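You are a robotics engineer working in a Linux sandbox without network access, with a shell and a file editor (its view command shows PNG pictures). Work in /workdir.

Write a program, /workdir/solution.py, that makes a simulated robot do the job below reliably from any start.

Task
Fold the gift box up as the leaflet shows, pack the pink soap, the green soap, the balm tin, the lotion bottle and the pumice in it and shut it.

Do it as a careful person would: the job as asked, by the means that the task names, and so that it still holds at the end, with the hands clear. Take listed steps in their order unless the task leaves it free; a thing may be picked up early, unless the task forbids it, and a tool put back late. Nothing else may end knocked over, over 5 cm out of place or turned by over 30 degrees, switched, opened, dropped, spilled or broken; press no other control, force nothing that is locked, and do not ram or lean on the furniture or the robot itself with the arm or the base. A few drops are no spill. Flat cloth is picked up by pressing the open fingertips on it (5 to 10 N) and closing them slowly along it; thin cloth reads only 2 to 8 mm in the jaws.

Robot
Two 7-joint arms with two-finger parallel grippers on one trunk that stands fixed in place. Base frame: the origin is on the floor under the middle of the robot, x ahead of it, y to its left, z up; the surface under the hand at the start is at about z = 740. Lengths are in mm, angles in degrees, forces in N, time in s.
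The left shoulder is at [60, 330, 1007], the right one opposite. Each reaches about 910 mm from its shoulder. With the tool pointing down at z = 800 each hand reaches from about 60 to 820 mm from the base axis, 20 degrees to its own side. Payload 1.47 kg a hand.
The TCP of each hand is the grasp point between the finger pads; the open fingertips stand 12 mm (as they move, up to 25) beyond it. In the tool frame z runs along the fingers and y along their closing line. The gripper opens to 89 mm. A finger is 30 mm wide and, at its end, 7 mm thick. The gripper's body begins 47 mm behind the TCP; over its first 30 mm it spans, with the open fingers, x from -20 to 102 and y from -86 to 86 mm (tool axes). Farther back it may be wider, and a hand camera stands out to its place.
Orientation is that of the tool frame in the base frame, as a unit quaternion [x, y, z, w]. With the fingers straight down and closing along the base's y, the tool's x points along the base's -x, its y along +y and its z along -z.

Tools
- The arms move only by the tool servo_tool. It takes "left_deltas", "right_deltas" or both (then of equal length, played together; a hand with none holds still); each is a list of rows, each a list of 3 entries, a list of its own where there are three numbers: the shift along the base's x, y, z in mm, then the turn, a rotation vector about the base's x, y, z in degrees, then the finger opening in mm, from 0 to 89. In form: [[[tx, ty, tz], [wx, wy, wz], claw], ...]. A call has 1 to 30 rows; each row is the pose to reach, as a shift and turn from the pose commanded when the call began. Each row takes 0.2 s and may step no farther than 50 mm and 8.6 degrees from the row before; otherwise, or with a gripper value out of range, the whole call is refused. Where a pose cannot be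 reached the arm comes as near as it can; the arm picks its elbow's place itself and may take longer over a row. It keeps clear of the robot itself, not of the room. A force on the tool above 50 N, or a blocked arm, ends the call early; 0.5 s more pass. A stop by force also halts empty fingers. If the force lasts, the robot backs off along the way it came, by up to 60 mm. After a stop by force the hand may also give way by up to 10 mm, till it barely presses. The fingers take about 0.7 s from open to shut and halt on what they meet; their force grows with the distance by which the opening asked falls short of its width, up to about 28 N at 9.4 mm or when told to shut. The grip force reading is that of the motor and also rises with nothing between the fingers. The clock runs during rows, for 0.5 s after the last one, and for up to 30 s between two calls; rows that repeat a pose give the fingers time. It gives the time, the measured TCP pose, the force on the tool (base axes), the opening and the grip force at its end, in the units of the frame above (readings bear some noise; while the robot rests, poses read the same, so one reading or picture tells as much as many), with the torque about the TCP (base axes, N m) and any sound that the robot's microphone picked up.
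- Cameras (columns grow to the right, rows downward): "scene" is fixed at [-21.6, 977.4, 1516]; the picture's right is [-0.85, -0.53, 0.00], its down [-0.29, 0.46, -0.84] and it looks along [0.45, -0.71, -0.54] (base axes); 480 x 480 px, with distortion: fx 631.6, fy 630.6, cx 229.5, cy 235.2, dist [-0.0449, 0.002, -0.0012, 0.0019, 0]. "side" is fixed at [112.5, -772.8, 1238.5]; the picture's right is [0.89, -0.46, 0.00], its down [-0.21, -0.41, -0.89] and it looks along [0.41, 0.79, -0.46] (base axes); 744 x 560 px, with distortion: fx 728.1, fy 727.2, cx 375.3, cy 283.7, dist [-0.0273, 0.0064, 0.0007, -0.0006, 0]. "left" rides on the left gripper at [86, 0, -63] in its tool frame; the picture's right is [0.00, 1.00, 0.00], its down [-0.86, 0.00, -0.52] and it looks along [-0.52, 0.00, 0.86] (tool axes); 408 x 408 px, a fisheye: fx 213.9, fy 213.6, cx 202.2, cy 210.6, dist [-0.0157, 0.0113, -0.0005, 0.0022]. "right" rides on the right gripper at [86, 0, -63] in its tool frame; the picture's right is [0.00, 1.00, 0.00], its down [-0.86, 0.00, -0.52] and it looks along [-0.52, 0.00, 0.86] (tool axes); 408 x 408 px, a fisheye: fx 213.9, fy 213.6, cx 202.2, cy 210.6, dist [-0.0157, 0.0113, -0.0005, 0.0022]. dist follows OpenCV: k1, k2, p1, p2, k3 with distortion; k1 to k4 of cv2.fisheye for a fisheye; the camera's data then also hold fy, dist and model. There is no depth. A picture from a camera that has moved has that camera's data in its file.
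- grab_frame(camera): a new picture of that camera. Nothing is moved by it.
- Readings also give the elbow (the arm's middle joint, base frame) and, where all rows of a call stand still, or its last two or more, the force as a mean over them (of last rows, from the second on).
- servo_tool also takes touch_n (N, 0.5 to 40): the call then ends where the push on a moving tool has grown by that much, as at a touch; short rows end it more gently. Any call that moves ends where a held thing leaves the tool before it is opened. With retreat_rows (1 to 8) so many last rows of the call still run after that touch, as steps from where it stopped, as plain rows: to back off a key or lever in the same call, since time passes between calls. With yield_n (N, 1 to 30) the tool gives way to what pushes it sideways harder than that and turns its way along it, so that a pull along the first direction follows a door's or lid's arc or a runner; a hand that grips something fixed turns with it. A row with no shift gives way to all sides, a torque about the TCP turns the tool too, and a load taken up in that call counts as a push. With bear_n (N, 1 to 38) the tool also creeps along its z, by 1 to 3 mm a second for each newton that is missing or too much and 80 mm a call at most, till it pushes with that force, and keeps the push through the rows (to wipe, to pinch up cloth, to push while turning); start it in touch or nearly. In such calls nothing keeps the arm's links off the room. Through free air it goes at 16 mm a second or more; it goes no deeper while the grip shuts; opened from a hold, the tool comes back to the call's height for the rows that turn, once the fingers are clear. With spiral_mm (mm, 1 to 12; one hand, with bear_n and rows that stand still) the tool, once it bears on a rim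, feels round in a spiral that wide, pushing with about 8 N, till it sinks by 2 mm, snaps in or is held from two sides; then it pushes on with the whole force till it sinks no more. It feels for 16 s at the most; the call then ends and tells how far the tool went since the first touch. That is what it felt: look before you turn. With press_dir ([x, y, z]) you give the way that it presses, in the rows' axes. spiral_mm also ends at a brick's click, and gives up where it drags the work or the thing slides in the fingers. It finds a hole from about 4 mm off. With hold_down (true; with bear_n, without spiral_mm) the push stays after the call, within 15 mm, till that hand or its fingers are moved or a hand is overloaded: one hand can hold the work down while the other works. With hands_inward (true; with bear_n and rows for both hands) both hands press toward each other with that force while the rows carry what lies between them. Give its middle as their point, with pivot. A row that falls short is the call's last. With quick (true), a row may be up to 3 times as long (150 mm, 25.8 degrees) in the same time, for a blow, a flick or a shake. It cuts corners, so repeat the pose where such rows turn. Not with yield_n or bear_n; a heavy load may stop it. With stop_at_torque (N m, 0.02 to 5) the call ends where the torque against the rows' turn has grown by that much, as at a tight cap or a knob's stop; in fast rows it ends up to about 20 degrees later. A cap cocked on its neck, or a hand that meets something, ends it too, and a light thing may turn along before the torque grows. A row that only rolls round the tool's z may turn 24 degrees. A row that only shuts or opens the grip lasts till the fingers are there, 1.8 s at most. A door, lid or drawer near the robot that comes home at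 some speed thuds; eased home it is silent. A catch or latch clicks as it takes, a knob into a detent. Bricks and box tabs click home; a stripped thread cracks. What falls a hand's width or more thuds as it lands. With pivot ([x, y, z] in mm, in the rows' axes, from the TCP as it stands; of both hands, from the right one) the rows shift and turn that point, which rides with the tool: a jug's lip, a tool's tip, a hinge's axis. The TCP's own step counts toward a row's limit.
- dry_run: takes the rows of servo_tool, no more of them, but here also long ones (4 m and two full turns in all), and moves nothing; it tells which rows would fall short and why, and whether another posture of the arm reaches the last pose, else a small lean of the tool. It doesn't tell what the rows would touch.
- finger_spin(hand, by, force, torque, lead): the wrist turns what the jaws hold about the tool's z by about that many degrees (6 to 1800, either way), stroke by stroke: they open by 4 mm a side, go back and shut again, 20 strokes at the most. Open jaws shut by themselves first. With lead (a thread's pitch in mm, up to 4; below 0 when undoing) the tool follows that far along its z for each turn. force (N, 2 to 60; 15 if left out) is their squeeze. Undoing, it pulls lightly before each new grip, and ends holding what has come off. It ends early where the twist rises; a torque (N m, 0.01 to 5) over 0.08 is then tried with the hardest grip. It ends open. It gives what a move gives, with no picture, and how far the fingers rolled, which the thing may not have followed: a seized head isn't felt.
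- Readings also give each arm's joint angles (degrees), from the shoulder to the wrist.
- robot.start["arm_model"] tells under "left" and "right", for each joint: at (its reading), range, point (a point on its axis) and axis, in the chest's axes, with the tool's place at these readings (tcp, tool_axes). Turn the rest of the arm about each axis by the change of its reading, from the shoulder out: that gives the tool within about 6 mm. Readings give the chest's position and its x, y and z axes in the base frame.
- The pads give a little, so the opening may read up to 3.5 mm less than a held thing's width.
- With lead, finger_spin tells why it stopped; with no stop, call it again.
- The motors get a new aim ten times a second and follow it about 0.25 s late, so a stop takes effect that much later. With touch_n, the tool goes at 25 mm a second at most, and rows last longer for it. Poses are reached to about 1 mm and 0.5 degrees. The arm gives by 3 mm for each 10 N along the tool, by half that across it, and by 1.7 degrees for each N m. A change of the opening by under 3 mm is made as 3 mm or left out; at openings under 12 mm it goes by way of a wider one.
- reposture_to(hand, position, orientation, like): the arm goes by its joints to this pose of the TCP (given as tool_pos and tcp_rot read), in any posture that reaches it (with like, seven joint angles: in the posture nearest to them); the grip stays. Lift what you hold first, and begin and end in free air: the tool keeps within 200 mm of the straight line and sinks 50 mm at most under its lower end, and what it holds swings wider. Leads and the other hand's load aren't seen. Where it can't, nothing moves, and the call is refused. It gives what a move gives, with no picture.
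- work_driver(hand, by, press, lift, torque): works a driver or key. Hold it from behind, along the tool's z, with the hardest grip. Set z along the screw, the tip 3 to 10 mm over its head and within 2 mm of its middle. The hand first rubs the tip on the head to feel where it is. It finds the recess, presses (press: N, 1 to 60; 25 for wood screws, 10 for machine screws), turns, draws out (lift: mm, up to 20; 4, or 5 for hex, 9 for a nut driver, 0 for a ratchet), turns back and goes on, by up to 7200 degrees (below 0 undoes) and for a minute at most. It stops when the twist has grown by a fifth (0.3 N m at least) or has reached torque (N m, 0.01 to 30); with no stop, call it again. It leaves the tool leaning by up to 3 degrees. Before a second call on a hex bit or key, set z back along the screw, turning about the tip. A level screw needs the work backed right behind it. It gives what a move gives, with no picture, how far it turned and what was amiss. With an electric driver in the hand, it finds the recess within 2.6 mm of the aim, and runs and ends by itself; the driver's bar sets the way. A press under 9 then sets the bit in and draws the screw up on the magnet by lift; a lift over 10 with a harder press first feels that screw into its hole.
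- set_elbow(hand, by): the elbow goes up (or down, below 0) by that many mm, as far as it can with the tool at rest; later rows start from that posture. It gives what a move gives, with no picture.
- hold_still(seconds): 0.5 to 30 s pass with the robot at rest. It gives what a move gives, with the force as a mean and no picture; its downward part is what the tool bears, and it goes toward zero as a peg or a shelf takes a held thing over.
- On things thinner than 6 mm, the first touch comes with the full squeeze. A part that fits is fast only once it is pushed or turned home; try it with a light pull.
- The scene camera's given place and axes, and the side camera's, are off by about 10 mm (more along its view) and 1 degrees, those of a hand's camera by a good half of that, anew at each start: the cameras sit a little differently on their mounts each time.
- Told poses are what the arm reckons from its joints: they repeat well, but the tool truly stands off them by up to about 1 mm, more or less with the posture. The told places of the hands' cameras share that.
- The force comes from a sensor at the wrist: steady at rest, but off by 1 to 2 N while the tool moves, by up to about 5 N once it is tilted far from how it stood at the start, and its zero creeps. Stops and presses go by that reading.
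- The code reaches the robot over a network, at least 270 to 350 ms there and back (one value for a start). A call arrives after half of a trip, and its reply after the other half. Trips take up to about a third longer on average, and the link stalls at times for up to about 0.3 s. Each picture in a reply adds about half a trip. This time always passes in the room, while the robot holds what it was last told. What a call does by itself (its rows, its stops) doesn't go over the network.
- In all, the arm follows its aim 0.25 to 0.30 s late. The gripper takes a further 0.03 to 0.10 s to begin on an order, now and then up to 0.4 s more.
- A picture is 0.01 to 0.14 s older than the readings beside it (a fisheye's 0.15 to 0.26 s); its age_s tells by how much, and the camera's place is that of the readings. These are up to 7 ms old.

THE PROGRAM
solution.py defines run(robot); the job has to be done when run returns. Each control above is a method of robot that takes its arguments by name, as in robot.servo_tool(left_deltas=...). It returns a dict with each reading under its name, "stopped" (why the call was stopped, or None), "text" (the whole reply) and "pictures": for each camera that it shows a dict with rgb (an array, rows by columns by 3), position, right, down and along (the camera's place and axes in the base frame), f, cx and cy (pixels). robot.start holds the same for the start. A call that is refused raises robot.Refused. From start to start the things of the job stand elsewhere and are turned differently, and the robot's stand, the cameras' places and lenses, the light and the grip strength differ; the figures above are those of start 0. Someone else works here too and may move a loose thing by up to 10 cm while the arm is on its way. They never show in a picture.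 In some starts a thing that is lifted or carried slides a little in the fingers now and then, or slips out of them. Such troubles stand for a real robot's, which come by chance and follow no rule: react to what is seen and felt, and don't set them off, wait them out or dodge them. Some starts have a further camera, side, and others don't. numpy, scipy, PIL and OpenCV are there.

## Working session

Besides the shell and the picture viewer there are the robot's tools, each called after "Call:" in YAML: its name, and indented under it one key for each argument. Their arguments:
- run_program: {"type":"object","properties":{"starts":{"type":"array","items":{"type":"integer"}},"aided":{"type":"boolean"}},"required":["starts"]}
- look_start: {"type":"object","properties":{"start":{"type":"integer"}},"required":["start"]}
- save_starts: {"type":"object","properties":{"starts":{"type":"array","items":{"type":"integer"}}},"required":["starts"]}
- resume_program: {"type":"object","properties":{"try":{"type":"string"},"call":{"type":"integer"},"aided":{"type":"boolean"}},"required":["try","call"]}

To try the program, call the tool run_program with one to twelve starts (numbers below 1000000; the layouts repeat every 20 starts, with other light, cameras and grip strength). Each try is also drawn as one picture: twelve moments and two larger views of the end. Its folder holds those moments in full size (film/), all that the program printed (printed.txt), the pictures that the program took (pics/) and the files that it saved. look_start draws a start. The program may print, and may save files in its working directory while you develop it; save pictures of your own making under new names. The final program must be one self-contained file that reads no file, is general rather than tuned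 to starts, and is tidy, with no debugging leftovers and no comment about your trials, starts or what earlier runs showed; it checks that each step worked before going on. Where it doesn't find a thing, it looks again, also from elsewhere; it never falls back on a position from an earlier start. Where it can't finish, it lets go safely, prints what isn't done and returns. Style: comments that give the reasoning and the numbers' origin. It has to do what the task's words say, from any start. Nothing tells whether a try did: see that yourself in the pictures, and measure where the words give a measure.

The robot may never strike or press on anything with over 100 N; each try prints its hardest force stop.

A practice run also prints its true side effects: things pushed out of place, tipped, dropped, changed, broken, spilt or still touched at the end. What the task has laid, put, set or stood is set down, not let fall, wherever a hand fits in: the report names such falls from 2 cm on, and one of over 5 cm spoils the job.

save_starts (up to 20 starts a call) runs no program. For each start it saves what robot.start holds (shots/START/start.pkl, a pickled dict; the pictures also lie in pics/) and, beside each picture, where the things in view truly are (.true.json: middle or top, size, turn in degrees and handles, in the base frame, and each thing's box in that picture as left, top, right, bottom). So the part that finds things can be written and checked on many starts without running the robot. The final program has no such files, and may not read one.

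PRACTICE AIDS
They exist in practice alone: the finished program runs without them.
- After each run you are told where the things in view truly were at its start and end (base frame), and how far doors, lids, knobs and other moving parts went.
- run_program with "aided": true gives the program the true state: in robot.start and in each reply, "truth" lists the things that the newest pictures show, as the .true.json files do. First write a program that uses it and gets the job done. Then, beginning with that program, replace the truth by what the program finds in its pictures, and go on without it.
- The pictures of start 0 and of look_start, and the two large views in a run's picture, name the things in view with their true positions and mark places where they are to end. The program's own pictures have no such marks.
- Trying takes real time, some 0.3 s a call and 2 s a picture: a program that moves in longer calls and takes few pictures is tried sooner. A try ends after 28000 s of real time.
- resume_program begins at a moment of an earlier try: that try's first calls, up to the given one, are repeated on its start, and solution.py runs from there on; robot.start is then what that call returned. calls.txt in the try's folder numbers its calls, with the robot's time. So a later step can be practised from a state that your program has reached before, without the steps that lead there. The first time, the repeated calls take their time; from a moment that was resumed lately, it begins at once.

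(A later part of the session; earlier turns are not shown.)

Call:
run_program:
  starts: [130,131,125,127,135,134,133,138]
  aided: true

```text
start 130: the program ran to its end; ended at 1223 s after 578 calls; force stops 0; side effects: none; picture: runs/084_start130/film.png
truly, at the start (base frame, mm): gift box middle [479.0, 269.0, 741.0], turned -53.0 degrees; pink soap middle [522.0, -214.0, 759.0], turned 21.0 degrees; gift box inside top [481.0, 271.0, 743.0], turned -53.0 degrees; green soap middle [605.0, -96.0, 759.0], turned 21.0 degrees; balm tin middle [636.0, -175.0, 758.0], turned 21.0 degrees; lotion bottle middle [498.0, -137.0, 759.0], turned 21.0 degrees; pumice middle [474.0, -61.0, 759.0], turned 21.0 degrees; gift box fittings board middle [555.0, -105.0, 744.0], turned 21.0 degrees; gift box front wall middle [401.0, 211.0, 741.0], turned to -0.0 degrees (shut 90.0, open 0.0); gift box wall top middle [379.0, 194.0, 741.0], turned to -0.0 degrees (shut 90.0, open 0.0); gift box right front ear middle [472.0, 113.0, 741.0], turned to -0.0 degrees (shut 90.0, open 0.0); gift box inner wall middle [357.0, 178.0, 741.0], turned to -0.0 degrees (shut 90.0, open 0.0); gift box right side middle [552.0, 173.0, 741.0], turned to 0.0 degrees (shut 90.0, open 0.0); gift box left front ear middle [327.0, 306.0, 741.0], turned to -0.0 degrees (shut 90.0, open 0.0); gift box left side middle [407.0, 366.0, 741.0], turned to 0.0 degrees (shut 90.0, open 0.0); gift box back wall middle [558.0, 328.0, 741.0], turned to -0.0 degrees (shut 90.0, open 0.0)
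truly, at the end (base frame, mm): gift box middle [428.0, 159.0, 741.0], turned -86.0 degrees; pink soap middle [404.0, 212.0, 753.0], turned -176.0 degrees; gift box inside top [430.0, 159.0, 743.0], turned -86.0 degrees; green soap middle [406.0, 157.0, 753.0], turned -177.0 degrees; balm tin middle [462.0, 209.0, 752.0], turned 130.0 degrees; lotion bottle middle [470.0, 142.0, 753.0], turned 94.0 degrees; pumice middle [415.0, 100.0, 753.0], turned -176.0 degrees; gift box right lid wing middle [437.0, 66.0, 770.0], turned to 87.7 degrees (shut 90.0, open 0.0); gift box right side middle [436.0, 62.0, 766.0], turned to 89.2 degrees (shut 90.0, open 0.0); gift box left lid wing middle [423.0, 251.0, 770.0], turned to 87.7 degrees (shut 90.0, open 0.0); gift box left side middle [421.0, 255.0, 766.0], turned to 89.5 degrees (shut 90.0, open 0.0); gift box left back ear middle [492.0, 233.0, 766.0], turned to 92.8 degrees (shut 90.0, open 0.0); gift box right back ear middle [503.0, 94.0, 766.0], turned to 92.1 degrees (shut 90.0, open 0.0); gift box lid middle [433.0, 159.0, 788.0], turned to 90.3 degrees (shut 90.0, open 0.0); gift box right front ear middle [363.0, 86.0, 766.0], turned to 89.6 degrees (shut 90.0, open 0.0); gift box back wall middle [502.0, 164.0, 766.0], turned to 90.6 degrees (shut 90.0, open 0.0)
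truly, parts that move: gift box front wall turns from 90 (shut) to 0 (open) degrees: -0 at the start, -0.2 to 90.6 on the way, 89.4 at the end; gift box wall top turns from 90 (shut) to 0 (open) degrees: -0 at the start, -0 to 84.1 on the way, 82.9 at the end; gift box right front ear turns from 90 (shut) to 0 (open) degrees: -0 at the start, -10.6 to 156.7 on the way, 89.6 at the end; gift box inner wall turns from 90 (shut) to 0 (open) degrees: -0 at the start, -0 to 123.1 on the way, 96.2 at the end; gift box right side turns from 90 (shut) to 0 (open) degrees: 0 at the start, 0 to 139.6 on the way, 89.2 at the end; gift box left front ear turns from 90 (shut) to 0 (open) degrees: -0 at the start, -8.5 to 157 on the way, 89.6 at the end; gift box left side turns from 90 (shut) to 0 (open) degrees: 0 at the start, 0 to 138.6 on the way, 89.5 at the end; gift box back wall turns from 90 (shut) to 0 (open) degrees: -0 at the start, -0.3 to 90.6 on the way, 90.6 at the end
[460] trying again: stopped in row 11 (right hand): the held thing left the tool; the comm

start 131: the program ran to its end; ended at 1237 s after 575 calls; force stops 0; side effects: none; picture: runs/084_start131/film.png
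truly, at the start (base frame, mm): gift box middle [366.0, 291.0, 741.0], turned -63.0 degrees; pink soap middle [335.0, -36.0, 759.0], turned -73.0 degrees; gift box inside top [367.0, 292.0, 743.0], turned -63.0 degrees; green soap middle [446.0, -128.0, 759.0], turned -73.0 degrees; balm tin middle [364.0, -153.0, 758.0], turned -73.0 degrees; lotion bottle middle [413.0, -18.0, 759.0], turned -73.0 degrees; pumice middle [491.0, 0.0, 759.0], turned -73.0 degrees; gift box fittings board middle [441.0, -77.0, 744.0], turned -73.0 degrees; gift box right side middle [420.0, 183.0, 741.0], turned to 0.0 degrees (shut 90.0, open 0.0); gift box right back ear middle [507.0, 227.0, 741.0], turned to 0.0 degrees (shut 90.0, open 0.0); gift box right front ear middle [331.0, 138.0, 741.0], turned to -0.0 degrees (shut 90.0, open 0.0); gift box back wall middle [454.0, 335.0, 741.0], turned to -0.0 degrees (shut 90.0, open 0.0); gift box front wall middle [278.0, 247.0, 741.0], turned to -0.0 degrees (shut 90.0, open 0.0); gift box wall top middle [254.0, 234.0, 741.0], turned to -0.0 degrees (shut 90.0, open 0.0); gift box right lid wing middle [589.0, 280.0, 741.0], turned to 0.0 degrees (shut 90.0, open 0.0); gift box inner wall middle [230.0, 222.0, 741.0], turned to -0.0 degrees (shut 90.0, open 0.0)
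truly, at the end (base frame, mm): gift box middle [348.0, 220.0, 741.0], turned -87.0 degrees; pink soap middle [324.0, 277.0, 753.0], turned 3.0 degrees; gift box inside top [350.0, 220.0, 743.0], turned -87.0 degrees; green soap middle [327.0, 224.0, 753.0], turned 3.0 degrees; balm tin middle [383.0, 274.0, 752.0], turned 20.0 degrees; lotion bottle middle [390.0, 193.0, 753.0], turned -87.0 degrees; pumice middle [333.0, 168.0, 753.0], turned 4.0 degrees; gift box right lid wing middle [355.0, 127.0, 771.0], turned to 87.7 degrees (shut 90.0, open 0.0); gift box left lid wing middle [345.0, 312.0, 771.0], turned to 87.7 degrees (shut 90.0, open 0.0); gift box right side middle [353.0, 123.0, 766.0], turned to 89.2 degrees (shut 90.0, open 0.0); gift box left side middle [343.0, 316.0, 766.0], turned to 89.4 degrees (shut 90.0, open 0.0); gift box left back ear middle [413.0, 293.0, 766.0], turned to 94.6 degrees (shut 90.0, open 0.0); gift box right back ear middle [420.0, 153.0, 766.0], turned to 95.2 degrees (shut 90.0, open 0.0); gift box lid middle [353.0, 220.0, 789.0], turned to 89.9 degrees (shut 90.0, open 0.0); gift box right front ear middle [281.0, 148.0, 766.0], turned to 89.6 degrees (shut 90.0, open 0.0); gift box left front ear middle [274.0, 283.0, 766.0], turned to 89.6 degrees (shut 90.0, open 0.0)
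truly, parts that move: gift box right side turns from 90 (shut) to 0 (open) degrees: 0 at the start, 0 to 138.9 on the way, 89.2 at the end; gift box right back ear turns from 90 (shut) to 0 (open) degrees: 0 at the start, -9 to 165.9 on the way, 95.2 at the end; gift box right front ear turns from 90 (shut) to 0 (open) degrees: -0 at the start, -9 to 156.6 on the way, 89.6 at the end; gift box back wall turns from 90 (shut) to 0 (open) degrees: -0 at the start, -0.2 to 90.7 on the way, 90.7 at the end; gift box front wall turns from 90 (shut) to 0 (open) degrees: -0 at the start, -0.2 to 90.8 on the way, 89.5 at the end; gift box wall top turns from 90 (shut) to 0 (open) degrees: -0 at the start, -0 to 81.3 on the way, 78.9 at the end; gift box right lid wing turns from 90 (shut) to 0 (open) degrees: 0 at the start, 0 to 93.1 on the way, 87.7 at the end; gift box inner wall turns from 90 (shut) to 0 (open) degrees: -0 at the start, -0 to 137.7 on the way, 100.1 at the end

start 125: the program ran to its end; ended at 1329 s after 587 calls; force stops 0; side effects: none; picture: runs/084_start125/film.png
truly, at the start (base frame, mm): gift box middle [371.0, 322.0, 741.0], turned -73.0 degrees; pink soap middle [462.0, -200.0, 759.0], turned 24.0 degrees; gift box inside top [372.0, 322.0, 743.0], turned -73.0 degrees; green soap middle [540.0, -79.0, 759.0], turned 24.0 degrees; balm tin middle [574.0, -156.0, 758.0], turned 24.0 degrees; lotion bottle middle [435.0, -125.0, 759.0], turned 24.0 degrees; pumice middle [407.0, -50.0, 759.0], turned 24.0 degrees; gift box right side middle [407.0, 206.0, 741.0], turned to 0.0 degrees (shut 90.0, open 0.0); gift box right back ear middle [500.0, 236.0, 741.0], turned to 0.0 degrees (shut 90.0, open 0.0); gift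 box right front ear middle [311.0, 177.0, 741.0], turned to -0.0 degrees (shut 90.0, open 0.0); gift box back wall middle [464.0, 351.0, 741.0], turned to -0.0 degrees (shut 90.0, open 0.0); gift box front wall middle [277.0, 292.0, 741.0], turned to -0.0 degrees (shut 90.0, open 0.0); gift box wall top middle [251.0, 284.0, 741.0], turned to -0.0 degrees (shut 90.0, open 0.0); gift box fittings board middle [490.0, -90.0, 744.0], turned 24.0 degrees; gift box inner wall middle [225.0, 276.0, 741.0], turned to -0.0 degrees (shut 90.0, open 0.0); gift box right lid wing middle [589.0, 275.0, 741.0], turned to 0.0 degrees (shut 90.0, open 0.0)
truly, at the end (base frame, mm): gift box middle [351.0, 201.0, 741.0], turned -87.0 degrees; pink soap middle [329.0, 257.0, 753.0], turned -178.0 degrees; gift box inside top [353.0, 201.0, 743.0], turned -87.0 degrees; green soap middle [335.0, 203.0, 753.0], turned -177.0 degrees; balm tin middle [388.0, 253.0, 752.0], turned 130.0 degrees; lotion bottle middle [394.0, 184.0, 753.0], turned 92.0 degrees; pumice middle [335.0, 148.0, 753.0], turned -178.0 degrees; gift box right lid wing middle [358.0, 109.0, 770.0], turned to 87.7 degrees (shut 90.0, open 0.0); gift box left lid wing middle [348.0, 294.0, 770.0], turned to 87.7 degrees (shut 90.0, open 0.0); gift box right side middle [356.0, 105.0, 766.0], turned to 89.5 degrees (shut 90.0, open 0.0); gift box left side middle [346.0, 298.0, 766.0], turned to 89.3 degrees (shut 90.0, open 0.0); gift box left back ear middle [417.0, 274.0, 766.0], turned to 93.5 degrees (shut 90.0, open 0.0); gift box right back ear middle [424.0, 135.0, 766.0], turned to 92.9 degrees (shut 90.0, open 0.0); gift box lid middle [356.0, 201.0, 788.0], turned to 90.4 degrees (shut 90.0, open 0.0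); gift box right front ear middle [284.0, 130.0, 766.0], turned to 89.6 degrees (shut 90.0, open 0.0); gift box back wall middle [425.0, 205.0, 766.0], turned to 90.6 degrees (shut 90.0, open 0.0)
truly, parts that move: gift box right side turns from 90 (shut) to 0 (open) degrees: 0 at the start, 0 to 139 on the way, 89.5 at the end; gift box right back ear turns from 90 (shut) to 0 (open) degrees: 0 at the start, -9.3 to 161.3 on the way, 92.9 at the end; gift box right front ear turns from 90 (shut) to 0 (open) degrees: -0 at the start, -9.3 to 156.6 on the way, 89.6 at the end; gift box back wall turns from 90 (shut) to 0 (open) degrees: -0 at the start, -0.3 to 90.6 on the way, 90.6 at the end; gift box front wall turns from 90 (shut) to 0 (open) degrees: -0 at the start, -0.2 to 90.8 on the way, 89.5 at the end; gift box wall top turns from 90 (shut) to 0 (open) degrees: -0 at the start, -0 to 80.4 on the way, 78.1 at the end; gift box inner wall turns from 90 (shut) to 0 (open) degrees: -0 at the start, -0 to 138 on the way, 100.9 at the end; gift box right lid wing turns from 90 (shut) to 0 (open) degrees: 0 at the start, 0 to 95.3 on the way, 87.7 at the end

start 127: the program ran to its end; ended at 1167 s after 543 calls; force stops 0; side effects: none; picture: runs/084_start127/film.png
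truly, at the start (base frame, mm): gift box middle [484.0, 152.0, 741.0], turned -110.0 degrees; pink soap middle [591.0, -130.0, 759.0], turned 179.0 degrees; gift box inside top [486.0, 152.0, 743.0], turned -110.0 degrees; green soap middle [470.0, -208.0, 759.0], turned 179.0 degrees; balm tin middle [472.0, -123.0, 758.0], turned 179.0 degrees; lotion bottle middle [585.0, -209.0, 759.0], turned 179.0 degrees; pumice middle [579.0, -289.0, 759.0], turned 179.0 degrees; gift box front wall middle [392.0, 185.0, 741.0], turned to -0.0 degrees (shut 90.0, open 0.0); gift box wall top middle [366.0, 195.0, 741.0], turned to -0.0 degrees (shut 90.0, open 0.0); gift box right side middle [443.0, 39.0, 741.0], turned to 0.0 degrees (shut 90.0, open 0.0); gift box right front ear middle [349.0, 73.0, 741.0], turned to -0.0 degrees (shut 90.0, open 0.0); gift box inner wall middle [341.0, 204.0, 741.0], turned to -0.0 degrees (shut 90.0, open 0.0); gift box back wall middle [576.0, 119.0, 741.0], turned to -0.0 degrees (shut 90.0, open 0.0); gift box left side middle [525.0, 266.0, 741.0], turned to 0.0 degrees (shut 90.0, open 0.0); gift box right back ear middle [535.0, 6.0, 741.0], turned to 0.0 degrees (shut 90.0, open 0.0); gift box left front ear middle [431.0, 299.0, 741.0], turned to -0.0 degrees (shut 90.0, open 0.0)
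truly, at the end (base frame, mm): gift box middle [453.0, 136.0, 741.0], turned -87.0 degrees; pink soap middle [431.0, 190.0, 753.0], turned 3.0 degrees; gift box inside top [455.0, 136.0, 743.0], turned -87.0 degrees; green soap middle [434.0, 138.0, 753.0], turned 4.0 degrees; balm tin middle [489.0, 188.0, 752.0], turned -88.0 degrees; lotion bottle middle [498.0, 107.0, 753.0], turned -88.0 degrees; pumice middle [441.0, 82.0, 753.0], turned 3.0 degrees; gift box right lid wing middle [460.0, 44.0, 770.0], turned to 87.7 degrees (shut 90.0, open 0.0); gift box left lid wing middle [450.0, 229.0, 770.0], turned to 87.8 degrees (shut 90.0, open 0.0); gift box right side middle [458.0, 40.0, 766.0], turned to 89.3 degrees (shut 90.0, open 0.0); gift box left side middle [448.0, 233.0, 766.0], turned to 89.7 degrees (shut 90.0, open 0.0); gift box left back ear middle [519.0, 209.0, 766.0], turned to 93.1 degrees (shut 90.0, open 0.0); gift box right back ear middle [525.0, 70.0, 766.0], turned to 95.3 degrees (shut 90.0, open 0.0); gift box lid middle [458.0, 136.0, 788.0], turned to 90.5 degrees (shut 90.0, open 0.0); gift box right front ear middle [386.0, 65.0, 766.0], turned to 89.6 degrees (shut 90.0, open 0.0); gift box back wall middle [527.0, 140.0, 766.0], turned to 90.6 degrees (shut 90.0, open 0.0)
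truly, parts that move: gift box front wall turns from 90 (shut) to 0 (open) degrees: -0 at the start, -0.1 to 90.7 on the way, 89.5 at the end; gift box wall top turns from 90 (shut) to 0 (open) degrees: -0 at the start, -0 to 80.8 on the way, 78.9 at the end; gift box right side turns from 90 (shut) to 0 (open) degrees: 0 at the start, 0 to 138.6 on the way, 89.3 at the end; gift box right front ear turns from 90 (shut) to 0 (open) degrees: -0 at the start, -8.4 to 161.8 on the way, 89.6 at the end; gift box inner wall turns from 90 (shut) to 0 (open) degrees: -0 at the start, -0 to 129.5 on the way, 100.1 at the end; gift box back wall turns from 90 (shut) to 0 (open) degrees: -0 at the start, -0.2 to 90.6 on the way, 90.6 at the end; gift box left side turns from 90 (shut) to 0 (open) degrees: 0 at the start, 0 to 140 on the way, 89.7 at the end; gift box right back ear turns from 90 (shut) to 0 (open) degrees: 0 at the start, -8.4 to 166.4 on the way, 95.3 at the end

start 135: the program ran to its end; ended at 1185 s after 556 calls; force stops 0; side effects: none; picture: runs/084_start135/film.png
truly, at the start (base frame, mm): gift box middle [431.0, 298.0, 741.0], turned -91.0 degrees; pink soap middle [332.0, -73.0, 759.0], turned -57.0 degrees; gift box inside top [433.0, 297.0, 743.0], turned -91.0 degrees; green soap middle [464.0, -131.0, 759.0], turned -57.0 degrees; balm tin middle [393.0, -177.0, 758.0], turned -57.0 degrees; lotion bottle middle [402.0, -34.0, 759.0], turned -57.0 degrees; pumice middle [472.0, 5.0, 759.0], turned -57.0 degrees; gift box right side middle [428.0, 177.0, 741.0], turned to 0.0 degrees (shut 90.0, open 0.0); gift box fittings board middle [446.0, -83.0, 744.0], turned -57.0 degrees; gift box right back ear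 middle [526.0, 175.0, 741.0], turned to 0.0 degrees (shut 90.0, open 0.0); gift box back wall middle [529.0, 295.0, 741.0], turned to -0.0 degrees (shut 90.0, open 0.0); gift box front wall middle [333.0, 300.0, 741.0], turned to -0.0 degrees (shut 90.0, open 0.0); gift box right front ear middle [328.0, 179.0, 741.0], turned to -0.0 degrees (shut 90.0, open 0.0); gift box right lid wing middle [623.0, 183.0, 741.0], turned to 0.0 degrees (shut 90.0, open 0.0); gift box lid middle [622.0, 293.0, 741.0], turned to 0.0 degrees (shut 90.0, open 0.0); gift box wall top middle [305.0, 300.0, 741.0], turned to -0.0 degrees (shut 90.0, open 0.0)
truly, at the end (base frame, mm): gift box middle [319.0, 217.0, 741.0], turned -88.0 degrees; pink soap middle [295.0, 276.0, 753.0], turned 2.0 degrees; gift box inside top [321.0, 217.0, 743.0], turned -88.0 degrees; green soap middle [296.0, 220.0, 753.0], turned 1.0 degrees; balm tin middle [355.0, 270.0, 752.0], turned 35.0 degrees; lotion bottle middle [360.0, 188.0, 753.0], turned -88.0 degrees; pumice middle [302.0, 165.0, 753.0], turned 3.0 degrees; gift box right lid wing middle [324.0, 124.0, 771.0], turned to 87.7 degrees (shut 90.0, open 0.0); gift box left lid wing middle [317.0, 310.0, 771.0], turned to 87.7 degrees (shut 90.0, open 0.0); gift box right side middle [323.0, 120.0, 766.0], turned to 89.3 degrees (shut 90.0, open 0.0); gift box left side middle [315.0, 314.0, 766.0], turned to 89.2 degrees (shut 90.0, open 0.0); gift box left back ear middle [384.0, 290.0, 766.0], turned to 94.9 degrees (shut 90.0, open 0.0); gift box right back ear middle [390.0, 150.0, 766.0], turned to 95.4 degrees (shut 90.0, open 0.0); gift box lid middle [323.0, 217.0, 789.0], turned to 89.7 degrees (shut 90.0, open 0.0); gift box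 right front ear middle [251.0, 147.0, 766.0], turned to 89.6 degrees (shut 90.0, open 0.0); gift box left front ear middle [245.0, 282.0, 766.0], turned to 89.6 degrees (shut 90.0, open 0.0)
truly, parts that move: gift box right side turns from 90 (shut) to 0 (open) degrees: 0 at the start, 0 to 138.4 on the way, 89.3 at the end; gift box right back ear turns from 90 (shut) to 0 (open) degrees: 0 at the start, -8.1 to 166.8 on the way, 95.4 at the end; gift box back wall turns from 90 (shut) to 0 (open) degrees: -0 at the start, -0.3 to 90.7 on the way, 90.7 at the end; gift box front wall turns from 90 (shut) to 0 (open) degrees: -0 at the start, -0.2 to 90.7 on the way, 89.5 at the end; gift box right front ear turns from 90 (shut) to 0 (open) degrees: -0 at the start, -8.1 to 159.2 on the way, 89.6 at the end; gift box right lid wing turns from 90 (shut) to 0 (open) degrees: 0 at the start, 0 to 92.9 on the way, 87.7 at the end; gift box lid turns from 90 (shut) to 0 (open) degrees: 0 at the start, -0.2 to 89.7 on the way, 89.7 at the end; gift box wall top turns from 90 (shut) to 0 (open) degrees: -0 at the start, -0 to 82.6 on the way, 81 at the end
[422] trying again: the pink soap is no longer where it was seen

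start 134: the program ran to its end; ended at 1293 s after 600 calls; force stops 1, the hardest at 50 N; side effects: none; picture: runs/084_start134/film.png
truly, at the start (base frame, mm): gift box middle [475.0, 157.0, 741.0], turned -17.0 degrees; pink soap middle [526.0, -119.0, 759.0], turned -155.0 degrees; gift box inside top [476.0, 159.0, 743.0], turned -17.0 degrees; green soap middle [452.0, -242.0, 759.0], turned -155.0 degrees; balm tin middle [416.0, -165.0, 758.0], turned -155.0 degrees; lotion bottle middle [556.0, -193.0, 759.0], turned -155.0 degrees; pumice middle [585.0, -268.0, 759.0], turned -155.0 degrees; gift box front wall middle [447.0, 63.0, 741.0], turned to -0.0 degrees (shut 90.0, open 0.0); gift box wall top middle [439.0, 37.0, 741.0], turned to -0.0 degrees (shut 90.0, open 0.0); gift box inner wall middle [431.0, 11.0, 741.0], turned to -0.0 degrees (shut 90.0, open 0.0); gift box left front ear middle [331.0, 97.0, 741.0], turned to -0.0 degrees (shut 90.0, open 0.0); gift box left side middle [360.0, 192.0, 741.0], turned to 0.0 degrees (shut 90.0, open 0.0); gift box fittings board middle [501.0, -230.0, 744.0], turned -155.0 degrees; gift box right front ear middle [561.0, 27.0, 741.0], turned to -0.0 degrees (shut 90.0, open 0.0); gift box right side middle [591.0, 122.0, 741.0], turned to 0.0 degrees (shut 90.0, open 0.0); gift box back wall middle [504.0, 251.0, 741.0], turned to -0.0 degrees (shut 90.0, open 0.0)
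truly, at the end (base frame, mm): gift box middle [356.0, 138.0, 741.0], turned -87.0 degrees; pink soap middle [330.0, 191.0, 753.0], turned 4.0 degrees; gift box inside top [358.0, 138.0, 743.0], turned -87.0 degrees; green soap middle [332.0, 137.0, 753.0], turned 3.0 degrees; balm tin middle [390.0, 189.0, 752.0], turned -61.0 degrees; lotion bottle middle [399.0, 108.0, 753.0], turned -86.0 degrees; pumice middle [338.0, 82.0, 753.0], turned 4.0 degrees; gift box right lid wing middle [364.0, 45.0, 770.0], turned to 87.7 degrees (shut 90.0, open 0.0); gift box left lid wing middle [353.0, 231.0, 770.0], turned to 87.7 degrees (shut 90.0, open 0.0); gift box right side middle [362.0, 41.0, 766.0], turned to 89.3 degrees (shut 90.0, open 0.0); gift box left side middle [351.0, 235.0, 766.0], turned to 89.3 degrees (shut 90.0, open 0.0); gift box left back ear middle [421.0, 212.0, 766.0], turned to 93.7 degrees (shut 90.0, open 0.0); gift box right back ear middle [429.0, 72.0, 766.0], turned to 93.8 degrees (shut 90.0, open 0.0); gift box lid middle [361.0, 138.0, 789.0], turned to 90.2 degrees (shut 90.0, open 0.0); gift box right front ear middle [290.0, 66.0, 766.0], turned to 89.6 degrees (shut 90.0, open 0.0); gift box left front ear middle [282.0, 201.0, 766.0], turned to 89.6 degrees (shut 90.0, open 0.0)
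truly, parts that move: gift box front wall turns from 90 (shut) to 0 (open) degrees: -0 at the start, -0.1 to 90.6 on the way, 89.5 at the end; gift box wall top turns from 90 (shut) to 0 (open) degrees: -0 at the start, -0 to 79.7 on the way, 77.9 at the end; gift box inner wall turns from 90 (shut) to 0 (open) degrees: -0 at the start, -0 to 121.2 on the way, 101.1 at the end; gift box left front ear turns from 90 (shut) to 0 (open) degrees: -0 at the start, -11.4 to 157.3 on the way, 89.6 at the end; gift box left side turns from 90 (shut) to 0 (open) degrees: 0 at the start, 0 to 140 on the way, 89.3 at the end; gift box right front ear turns from 90 (shut) to 0 (open) degrees: -0 at the start, -8.4 to 157.3 on the way, 89.6 at the end; gift box right side turns from 90 (shut) to 0 (open) degrees: 0 at the start, 0 to 138.5 on the way, 89.3 at the end; gift box back wall turns from 90 (shut) to 0 (open) degrees: -0 at the start, -0.4 to 90.6 on the way, 90.6 at the end
[119] trying again: the box is not under the holding finger as planned
[545] trying again: the wings did not go in

start 133: the program ran to its end; ended at 1143 s after 546 calls; force stops 1, the hardest at 50 N; side effects: none; picture: runs/084_start133/film.png
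truly, at the start (base frame, mm): gift box middle [401.0, 265.0, 741.0], turned -78.0 degrees; pink soap middle [374.0, -7.0, 759.0], turned -120.0 degrees; gift box inside top [403.0, 265.0, 743.0], turned -78.0 degrees; green soap middle [384.0, -150.0, 759.0], turned -120.0 degrees; balm tin middle [310.0, -108.0, 758.0], turned -120.0 degrees; lotion bottle middle [441.0, -50.0, 759.0], turned -120.0 degrees; pumice middle [508.0, -94.0, 759.0], turned -120.0 degrees; gift box fittings board middle [418.0, -112.0, 744.0], turned -120.0 degrees; gift box front wall middle [305.0, 244.0, 741.0], turned to -0.0 degrees (shut 90.0, open 0.0); gift box wall top middle [278.0, 238.0, 741.0], turned to -0.0 degrees (shut 90.0, open 0.0); gift box left side middle [376.0, 383.0, 741.0], turned to 0.0 degrees (shut 90.0, open 0.0); gift box back wall middle [497.0, 285.0, 741.0], turned to -0.0 degrees (shut 90.0, open 0.0); gift box right side middle [426.0, 147.0, 741.0], turned to 0.0 degrees (shut 90.0, open 0.0); gift box inner wall middle [252.0, 233.0, 741.0], turned to 0.0 degrees (shut 90.0, open 0.0); gift box left front ear middle [278.0, 362.0, 741.0], turned to -0.0 degrees (shut 90.0, open 0.0); gift box right front ear middle [328.0, 126.0, 741.0], turned to -0.0 degrees (shut 90.0, open 0.0)
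truly, at the end (base frame, mm): gift box middle [297.0, 194.0, 741.0], turned -88.0 degrees; pink soap middle [270.0, 248.0, 753.0], turned 3.0 degrees; gift box inside top [299.0, 194.0, 743.0], turned -88.0 degrees; green soap middle [274.0, 194.0, 753.0], turned 2.0 degrees; balm tin middle [331.0, 245.0, 752.0], turned -42.0 degrees; lotion bottle middle [339.0, 163.0, 753.0], turned -87.0 degrees; pumice middle [277.0, 138.0, 753.0], turned 2.0 degrees; gift box right lid wing middle [302.0, 101.0, 771.0], turned to 87.6 degrees (shut 90.0, open 0.0); gift box left lid wing middle [295.0, 287.0, 771.0], turned to 87.6 degrees (shut 90.0, open 0.0); gift box right side middle [301.0, 97.0, 766.0], turned to 89.2 degrees (shut 90.0, open 0.0); gift box left side middle [293.0, 291.0, 766.0], turned to 89.2 degrees (shut 90.0, open 0.0); gift box left back ear middle [363.0, 267.0, 766.0], turned to 93.8 degrees (shut 90.0, open 0.0); gift box right back ear middle [368.0, 127.0, 766.0], turned to 94.7 degrees (shut 90.0, open 0.0); gift box lid middle [301.0, 194.0, 789.0], turned to 89.7 degrees (shut 90.0, open 0.0); gift box right front ear middle [229.0, 124.0, 766.0], turned to 89.6 degrees (shut 90.0, open 0.0); gift box left front ear middle [224.0, 259.0, 766.0], turned to 89.6 degrees (shut 90.0, open 0.0)
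truly, parts that move: gift box front wall turns from 90 (shut) to 0 (open) degrees: -0 at the start, -0.1 to 90.6 on the way, 89.5 at the end; gift box wall top turns from 90 (shut) to 0 (open) degrees: -0 at the start, -0 to 80.2 on the way, 78.4 at the end; gift box left side turns from 90 (shut) to 0 (open) degrees: 0 at the start, 0 to 137.6 on the way, 89.2 at the end; gift box back wall turns from 90 (shut) to 0 (open) degrees: -0 at the start, -0.2 to 90.6 on the way, 90.6 at the end; gift box right side turns from 90 (shut) to 0 (open) degrees: 0 at the start, 0 to 139.8 on the way, 89.2 at the end; gift box inner wall turns from 90 (shut) to 0 (open) degrees: 0 at the start, 0 to 121.3 on the way, 100.6 at the end; gift box left front ear turns from 90 (shut) to 0 (open) degrees: -0 at the start, -6.5 to 156.5 on the way, 89.6 at the end; gift box right front ear turns from 90 (shut) to 0 (open) degrees: -0 at the start, -11.1 to 156.3 on the way, 89.6 at the end
[506] trying again: the wings did not go in

start 138: the program ran to its end; ended at 1155 s after 527 calls; force stops 0; side effects: none; picture: runs/084_start138/film.png
truly, at the start (base frame, mm): gift box middle [435.0, 225.0, 741.0], turned -37.0 degrees; pink soap middle [509.0, -49.0, 759.0], turned -161.0 degrees; gift box inside top [436.0, 227.0, 743.0], turned -37.0 degrees; green soap middle [421.0, -164.0, 759.0], turned -161.0 degrees; balm tin middle [394.0, -84.0, 758.0], turned -161.0 degrees; lotion bottle middle [530.0, -127.0, 759.0], turned -161.0 degrees; pumice middle [551.0, -204.0, 759.0], turned -161.0 degrees; gift box front wall middle [376.0, 147.0, 741.0], turned to -0.0 degrees (shut 90.0, open 0.0); gift box wall top middle [360.0, 125.0, 741.0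], turned to -0.0 degrees (shut 90.0, open 0.0); gift box left side middle [338.0, 297.0, 741.0], turned to 0.0 degrees (shut 90.0, open 0.0); gift box back wall middle [494.0, 304.0, 741.0], turned to -0.0 degrees (shut 90.0, open 0.0); gift box inner wall middle [344.0, 103.0, 741.0], turned to -0.0 degrees (shut 90.0, open 0.0); gift box right side middle [532.0, 153.0, 741.0], turned to 0.0 degrees (shut 90.0, open 0.0); gift box left front ear middle [279.0, 217.0, 741.0], turned to -0.0 degrees (shut 90.0, open 0.0); gift box right front ear middle [472.0, 73.0, 741.0], turned to -0.0 degrees (shut 90.0, open 0.0); gift box fittings board middle [472.0, -157.0, 744.0], turned -161.0 degrees
truly, at the end (base frame, mm): gift box middle [342.0, 199.0, 741.0], turned -85.0 degrees; pink soap middle [314.0, 255.0, 753.0], turned 5.0 degrees; gift box inside top [344.0, 199.0, 743.0], turned -85.0 degrees; green soap middle [320.0, 201.0, 753.0], turned 5.0 degrees; balm tin middle [374.0, 253.0, 752.0], turned -73.0 degrees; lotion bottle middle [386.0, 173.0, 753.0], turned -85.0 degrees; pumice middle [325.0, 145.0, 753.0], turned 5.0 degrees; gift box right lid wing middle [352.0, 107.0, 770.0], turned to 87.7 degrees (shut 90.0, open 0.0); gift box right side middle [351.0, 103.0, 766.0], turned to 89.2 degrees (shut 90.0, open 0.0); gift box left lid wing middle [336.0, 292.0, 770.0], turned to 87.7 degrees (shut 90.0, open 0.0); gift box left side middle [334.0, 296.0, 766.0], turned to 89.4 degrees (shut 90.0, open 0.0); gift box left back ear middle [404.0, 275.0, 766.0], turned to 94.7 degrees (shut 90.0, open 0.0); gift box right back ear middle [417.0, 136.0, 766.0], turned to 94.9 degrees (shut 90.0, open 0.0); gift box lid middle [347.0, 200.0, 789.0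], turned to 90.0 degrees (shut 90.0, open 0.0); gift box right front ear middle [278.0, 126.0, 766.0], turned to 89.6 degrees (shut 90.0, open 0.0); gift box back wall middle [416.0, 206.0, 766.0], turned to 90.7 degrees (shut 90.0, open 0.0)
truly, parts that move: gift box front wall turns from 90 (shut) to 0 (open) degrees: -0 at the start, -0.1 to 90.7 on the way, 89.4 at the end; gift box wall top turns from 90 (shut) to 0 (open) degrees: -0 at the start, -0 to 83.4 on the way, 82.6 at the end; gift box left side turns from 90 (shut) to 0 (open) degrees: 0 at the start, 0 to 138.3 on the way, 89.4 at the end; gift box back wall turns from 90 (shut) to 0 (open) degrees: -0 at the start, -0.3 to 90.7 on the way, 90.7 at the end; gift box inner wall turns from 90 (shut) to 0 (open) degrees: -0 at the start, -0 to 126.2 on the way, 96.4 at the end; gift box right side turns from 90 (shut) to 0 (open) degrees: 0 at the start, 0 to 139.2 on the way, 89.2 at the end; gift box left front ear turns from 90 (shut) to 0 (open) degrees: -0 at the start, -7.8 to 159.3 on the way, 89.6 at the end; gift box right front ear turns from 90 (shut) to 0 (open) degrees: -0 at the start, -9.7 to 156.9 on the way, 89.6 at the end
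[428] trying again: the balm tin is no longer where it was seen
```

```bash
cd /workdir && for r in 084_start133 084_start134; do echo "=== $r"; grep -n "~\[" runs/$r/log.txt | cut -c1-220; awk '/== group \[.lid/{f=1} f' runs/$r/log.txt | cut -c1-250; done
```

```text
=== 084_start133
181:   ~[223]  ['heard: click, click']
[485 1020s] == group ['lid']
[485 1020s]   spare 19
[485 1020s]   carry_out
[485 1020s]   step lid right
[486 1024s]        l tip [-150.9  176.   203. ] F [-0.7 -0.1  0.6] w 0.0 e2  bw=41 rbe=95 rw=51 lbe=94 lw=46 fl=103
[486 1024s]   jump left 30 off 132
[488 1029s]        l tip [-150.6  176.7  106.2] F [-1.1  0.1  0.3] w 0.0 e96  bw=41 rbe=95 rw=51 lbe=94 lw=46 fl=103
[489 1031s]        r tip [150.9 177.7 202.1] F [-0.6 -1.  -0.3] w 0.0 e22  bw=41 rbe=95 rw=51 lbe=94 lw=46 fl=103
[489 1031s]   jump right 30 off 70
[491 1035s]        r tip [151.5 176.3 105.9] F [-0.7 -1.  -0.9] w 0.0 e97  bw=41 rbe=95 rw=51 lbe=94 lw=46 fl=103
[492 1037s]        l tip [-106.7  167.8  117.2] F [-4.3 -1.3  0.7] w 0.0 e89 | r tip [108.9 169.2 115.8] F [ 3.8 -0.6 -0.2] w 0.0 e92  bw=41 rbe=95 rw=92 lbe=94 lw=88 fl=103
[494 1044s]        l tip [-105.8   -2.9  115.9] F [-4.3  0.7  1.2] w 0.0 e171 | r tip [107.2  -2.9 115.6] F [ 2.9 -0.3 -0.1] w 0.0 e65  bw=41 rbe=95 rw=88 li=27 lbe=94 lw=98 fl=103
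[495 1048s]        l tip [-104.6  -48.3   59.4] F [-3.6  0.4  0.9] w 0.0 e152 | r tip [106.  -48.8  58.6] F [ 1.6 -0.2  0. ] w 0.0 e76  bw=41 rbe=95 rw=91 li=59 lbe=94 lw=98 fl=103
[496 1051s]        l tip [-138.8  -47.8   58.7] F [-1.3 -0.4  0.4] w 0.0 e172 | r tip [139.9 -48.2  58.6] F [-0.4 -1.1 -0.7] w 0.0 e59  bw=41 rbe=95 rw=53 li=59 lbe=94 lw=98 fl=103
[505 1063s]   parked left
[505 1063s]   jump left 0 off 212
[506 1065s]   see2 611/630 box [312.6 196.2] -86.5 err [ 0.7 -1.4] 0.5 bw=48/45 li=21/26 fl=103/103 lbe=97/94 lw=88/57 rbe=96/95 rw=88/53
trying again: the wings did not go in
[506 1065s]   at upset l tip [-319.2   87.1  230. ] F [-0.9 -0.1  0.6] w 0.0 e1 | r tip [123.5  35.7 170.6] F [-0.3 -1.4 -0.6] w 0.0 e2
[514 1075s]   see2 672/703 box [312.7 196.4] -86.5 err [ 0.5 -1.4] 0.5 bw=46/45 li=23/26 fl=103/103 lbe=97/94 lw=87/57 rbe=96/95 rw=89/53
[514 1075s]   spare 6
[514 1075s]   carry_out
[514 1075s]   step lid right
[515 1078s]        l tip [-150.9  131.5  226.4] F [-1.  -0.   0.7] w 0.0 e21  bw=45 rbe=95 rw=53 li=26 lbe=94 lw=57 fl=103
[515 1078s]   jump left 30 off 152
[517 1082s]        l tip [-150.3  130.6  131.7] F [-1.4 -0.2  0.2] w 0.0 e93  bw=45 rbe=95 rw=53 li=26 lbe=94 lw=57 fl=103
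[518 1084s]        r tip [150.9 130.6 225.9] F [ 0.4 -0.8 -1.1] w 0.0 e73  bw=45 rbe=95 rw=53 li=26 lbe=94 lw=57 fl=103
[519 1086s]        r tip [151.  129.4 131.3] F [-0.1 -1.  -0.9] w 0.0 e93  bw=45 rbe=95 rw=53 li=26 lbe=94 lw=57 fl=103
[520 1089s]        l tip [-106.6  117.1  136.4] F [-5.4  0.7  0. ] w 0.0 e93 | r tip [108.1 116.9 136.4] F [ 3.2 -1.4  0.7] w 0.0 e96  bw=45 rbe=95 rw=88 li=26 lbe=94 lw=95 fl=103
[522 1095s]        l tip [-106.3   -2.2  115.7] F [-4.9  0.3  0.4] w 0.0 e136 | r tip [106.9  -3.2 115. ] F [ 3.4 -1.3  0.4] w 0.0 e66  bw=45 rbe=95 rw=91 li=42 lbe=94 lw=96 fl=103
[523 1099s]        l tip [-105.2  -48.2   58.8] F [-4.  -1.   1.1] w 0.0 e113 | r tip [106.  -48.4  58.2] F [ 3.  -0.5  0.6] w 0.0 e76  bw=45 rbe=95 rw=93 li=69 lbe=94 lw=98 fl=103
[524 1101s]        l tip [-139.7  -48.    58.5] F [-0.7  0.1  0.2] w 0.0 e134 | r tip [139.8 -48.4  58.2] F [-0.3 -1.1 -0.3] w 0.0 e59  bw=45 rbe=95 rw=87 li=69 lbe=94 lw=87 fl=103
[529 1108s]   jump right 0 off 80
[534 1119s]   parked left
[534 1119s]   jump left 0 off 169
[535 1121s]   see2 438/452 box [294.6 193.1] -87.6 err [ 0.8 -2.4] 0.4 bw=90/91 li=67/68 fl=103/103 lbe=97/94 lw=88/87 rbe=96/95 rw=88/87
[546 1143s]   see2 345/346 box [295.  193.4] -87.6 err [ 0.5 -2. ] 0.4 bw=90/91 li=90/90 fl=103/103 lbe=97/94 lw=88/88 rbe=96/95 rw=88/88
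[546 1143s] end
=== 084_start134
207:   ~[261]  ['heard: click, click']
[524 1132s] == group ['lid']
[524 1132s]   spare 18
[524 1132s]   carry_out
[524 1132s]   step lid right
[525 1135s]        l tip [-151.4  177.2  201.7] F [0.7 0.8 0. ] w 0.0 e2  bw=42 lbe=94 lw=46 rbe=94 fl=103 rw=52
[525 1135s]   jump left 30 off 128
[527 1141s]        l tip [-150.7  176.5  107.2] F [ 0.8  0.7 -0.2] w 0.0 e140  bw=42 lbe=94 lw=46 rbe=94 fl=103 rw=52
[528 1143s]        r tip [150.1 176.5 201.2] F [-0.5  0.   0.2] w 0.0 e23  bw=42 lbe=94 lw=46 rbe=94 fl=103 rw=52
[528 1143s]   jump right 30 off 75
[530 1147s]        r tip [150.5 175.9 106. ] F [-0.2 -0.3  0.3] w 0.0 e103  bw=42 lbe=94 lw=46 rbe=94 fl=103 rw=52
[531 1149s]        l tip [-107.2  166.9  117.5] F [-3.4 -0.1  0.5] w 0.0 e130 | r tip [109.  167.9 116.3] F [4.6 1.  0.5] w 0.0 e99  bw=42 lbe=94 lw=87 rbe=94 fl=103 rw=94
[533 1156s]        l tip [-106.8   -3.   116.3] F [-2.3  1.7 -0.1] w 0.0 e177 | r tip [106.4  -3.1 116. ] F [2.5 0.2 1.1] w 0.0 e45  bw=42 lbe=94 li=27 lw=95 rbe=94 fl=103 rw=92
[534 1160s]        l tip [-105.4  -48.7   59.5] F [-1.3  1.4 -0.3] w 0.0 e158 | r tip [104.6 -48.9  58.3] F [2.1 0.1 0.9] w 0.0 e60  bw=42 lbe=94 li=60 lw=97 rbe=94 fl=103 rw=93
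[535 1162s]        l tip [-140.   -49.    58.9] F [ 0.8  0.9 -0.5] w 0.0 e177 | r tip [139.5 -49.   58.8] F [-0.4 -0.1  0.4] w 0.0 e30  bw=42 lbe=94 li=60 lw=56 rbe=94 fl=103 rw=54
[544 1175s]   parked left
[544 1175s]   jump left 0 off 257
[545 1177s]   see2 567/581 box [337.9 137.9] -86.3 err [-0.9 -1. ] 0.7 bw=44/45 li=27/26 fl=105/103 lbe=97/94 lw=88/56 rbe=96/94 rw=88/54
trying again: the wings did not go in
[545 1177s]   at upset l tip [-378.4   66.8  229.5] F [ 0.5  1.  -0.1] w 0.0 e1 | r tip [124.7  34.9 169.5] F [-0.5  0.   0.5] w 0.0 e49
[553 1188s]   jump right 0 off 74
[554 1190s]   see2 668/683 box [337.6 138. ] -86.1 err [-1.1 -1.3] 0.9 bw=47/45 li=23/26 fl=105/103 lbe=97/94 lw=88/56 rbe=96/94 rw=88/54
[554 1190s]   spare -4
[557 1206s]    grip 0 l tip [-96.9  -0.2  21.5] F [ 1.   1.  -0.6] w 2.7 e18
[559 1211s]    grip 34 l tip [-95.8  33.6  22.5] F [0.3 1.2 0.3] w 34.0 e10
[567 1222s]   see2 683/699 box [372.1 140. ] -85.7 err [-1.1 -1.8] 0.3 bw=46/45 li=24/26 fl=104/103 lbe=98/94 lw=87/56 rbe=96/94 rw=89/54
[567 1222s]   carry_out
[567 1222s]   step lid right
[568 1224s]        l tip [-150.2  131.5  225.2] F [ 1.1  0.7 -0.7] w 0.0 e12  bw=45 lbe=94 li=26 lw=56 rbe=94 fl=103 rw=54
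[568 1224s]   jump left 30 off 140
[570 1230s]        l tip [-151.1  130.3  132.1] F [ 0.9  1.2 -0.6] w 0.0 e120  bw=45 lbe=94 li=26 lw=56 rbe=94 fl=103 rw=54
[571 1231s]        r tip [150.8 130.6 224.8] F [-0.4 -0.4  0.7] w 0.0 e3  bw=45 lbe=94 li=26 lw=56 rbe=94 fl=103 rw=54
[571 1231s]   jump right 30 off 108
[573 1236s]        r tip [151.4 129.8 132. ] F [-0.5 -0.5  0.1] w 0.0 e111  bw=45 lbe=94 li=26 lw=56 rbe=94 fl=103 rw=54
[574 1238s]        l tip [-107.5  117.3  136.3] F [-3.2  0.5 -1. ] w 0.0 e112 | r tip [107.9 117.2 136.1] F [3.9 0.4 0.6] w 0.0 e110  bw=46 lbe=94 li=26 lw=93 rbe=94 fl=103 rw=91
[576 1245s]        l tip [-106.3   -2.8  116. ] F [-3.   1.3 -0.9] w 0.0 e162 | r tip [107.6  -3.6 115.2] F [3.6 0.2 0.3] w 0.0 e79  bw=46 lbe=94 li=41 lw=94 rbe=94 fl=103 rw=92
[577 1249s]        l tip [-104.8  -47.4   59.6] F [-2.2  1.6  0.2] w 0.0 e144 | r tip [106.  -48.   58.8] F [3.6 0.4 0.6] w 0.0 e84  bw=46 lbe=94 li=69 lw=97 rbe=94 fl=103 rw=96
[578 1251s]        l tip [-139.1  -48.6   59.3] F [ 1.5  1.  -0.9] w 0.0 e165 | r tip [140.3 -48.6  58.2] F [-0.1 -0.6  0.2] w 0.0 e69  bw=46 lbe=94 li=69 lw=87 rbe=94 fl=103 rw=87
[583 1257s]   jump right 0 off 91
[588 1266s]   parked left
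[588 1266s]   jump left 0 off 242
[589 1270s]   see2 434/435 box [355.  137.6] -86.6 err [ 0.3 -1. ] 0.4 bw=90/91 li=69/69 fl=104/103 lbe=98/94 lw=88/87 rbe=96/94 rw=88/87
[600 1293s]   see2 491/491 box [354.7 138. ] -86.6 err [-0.1 -1.3] 0.4 bw=89/91 li=89/90 fl=104/103 lbe=98/94 lw=88/88 rbe=96/94 rw=88/88
[600 1293s] end
```

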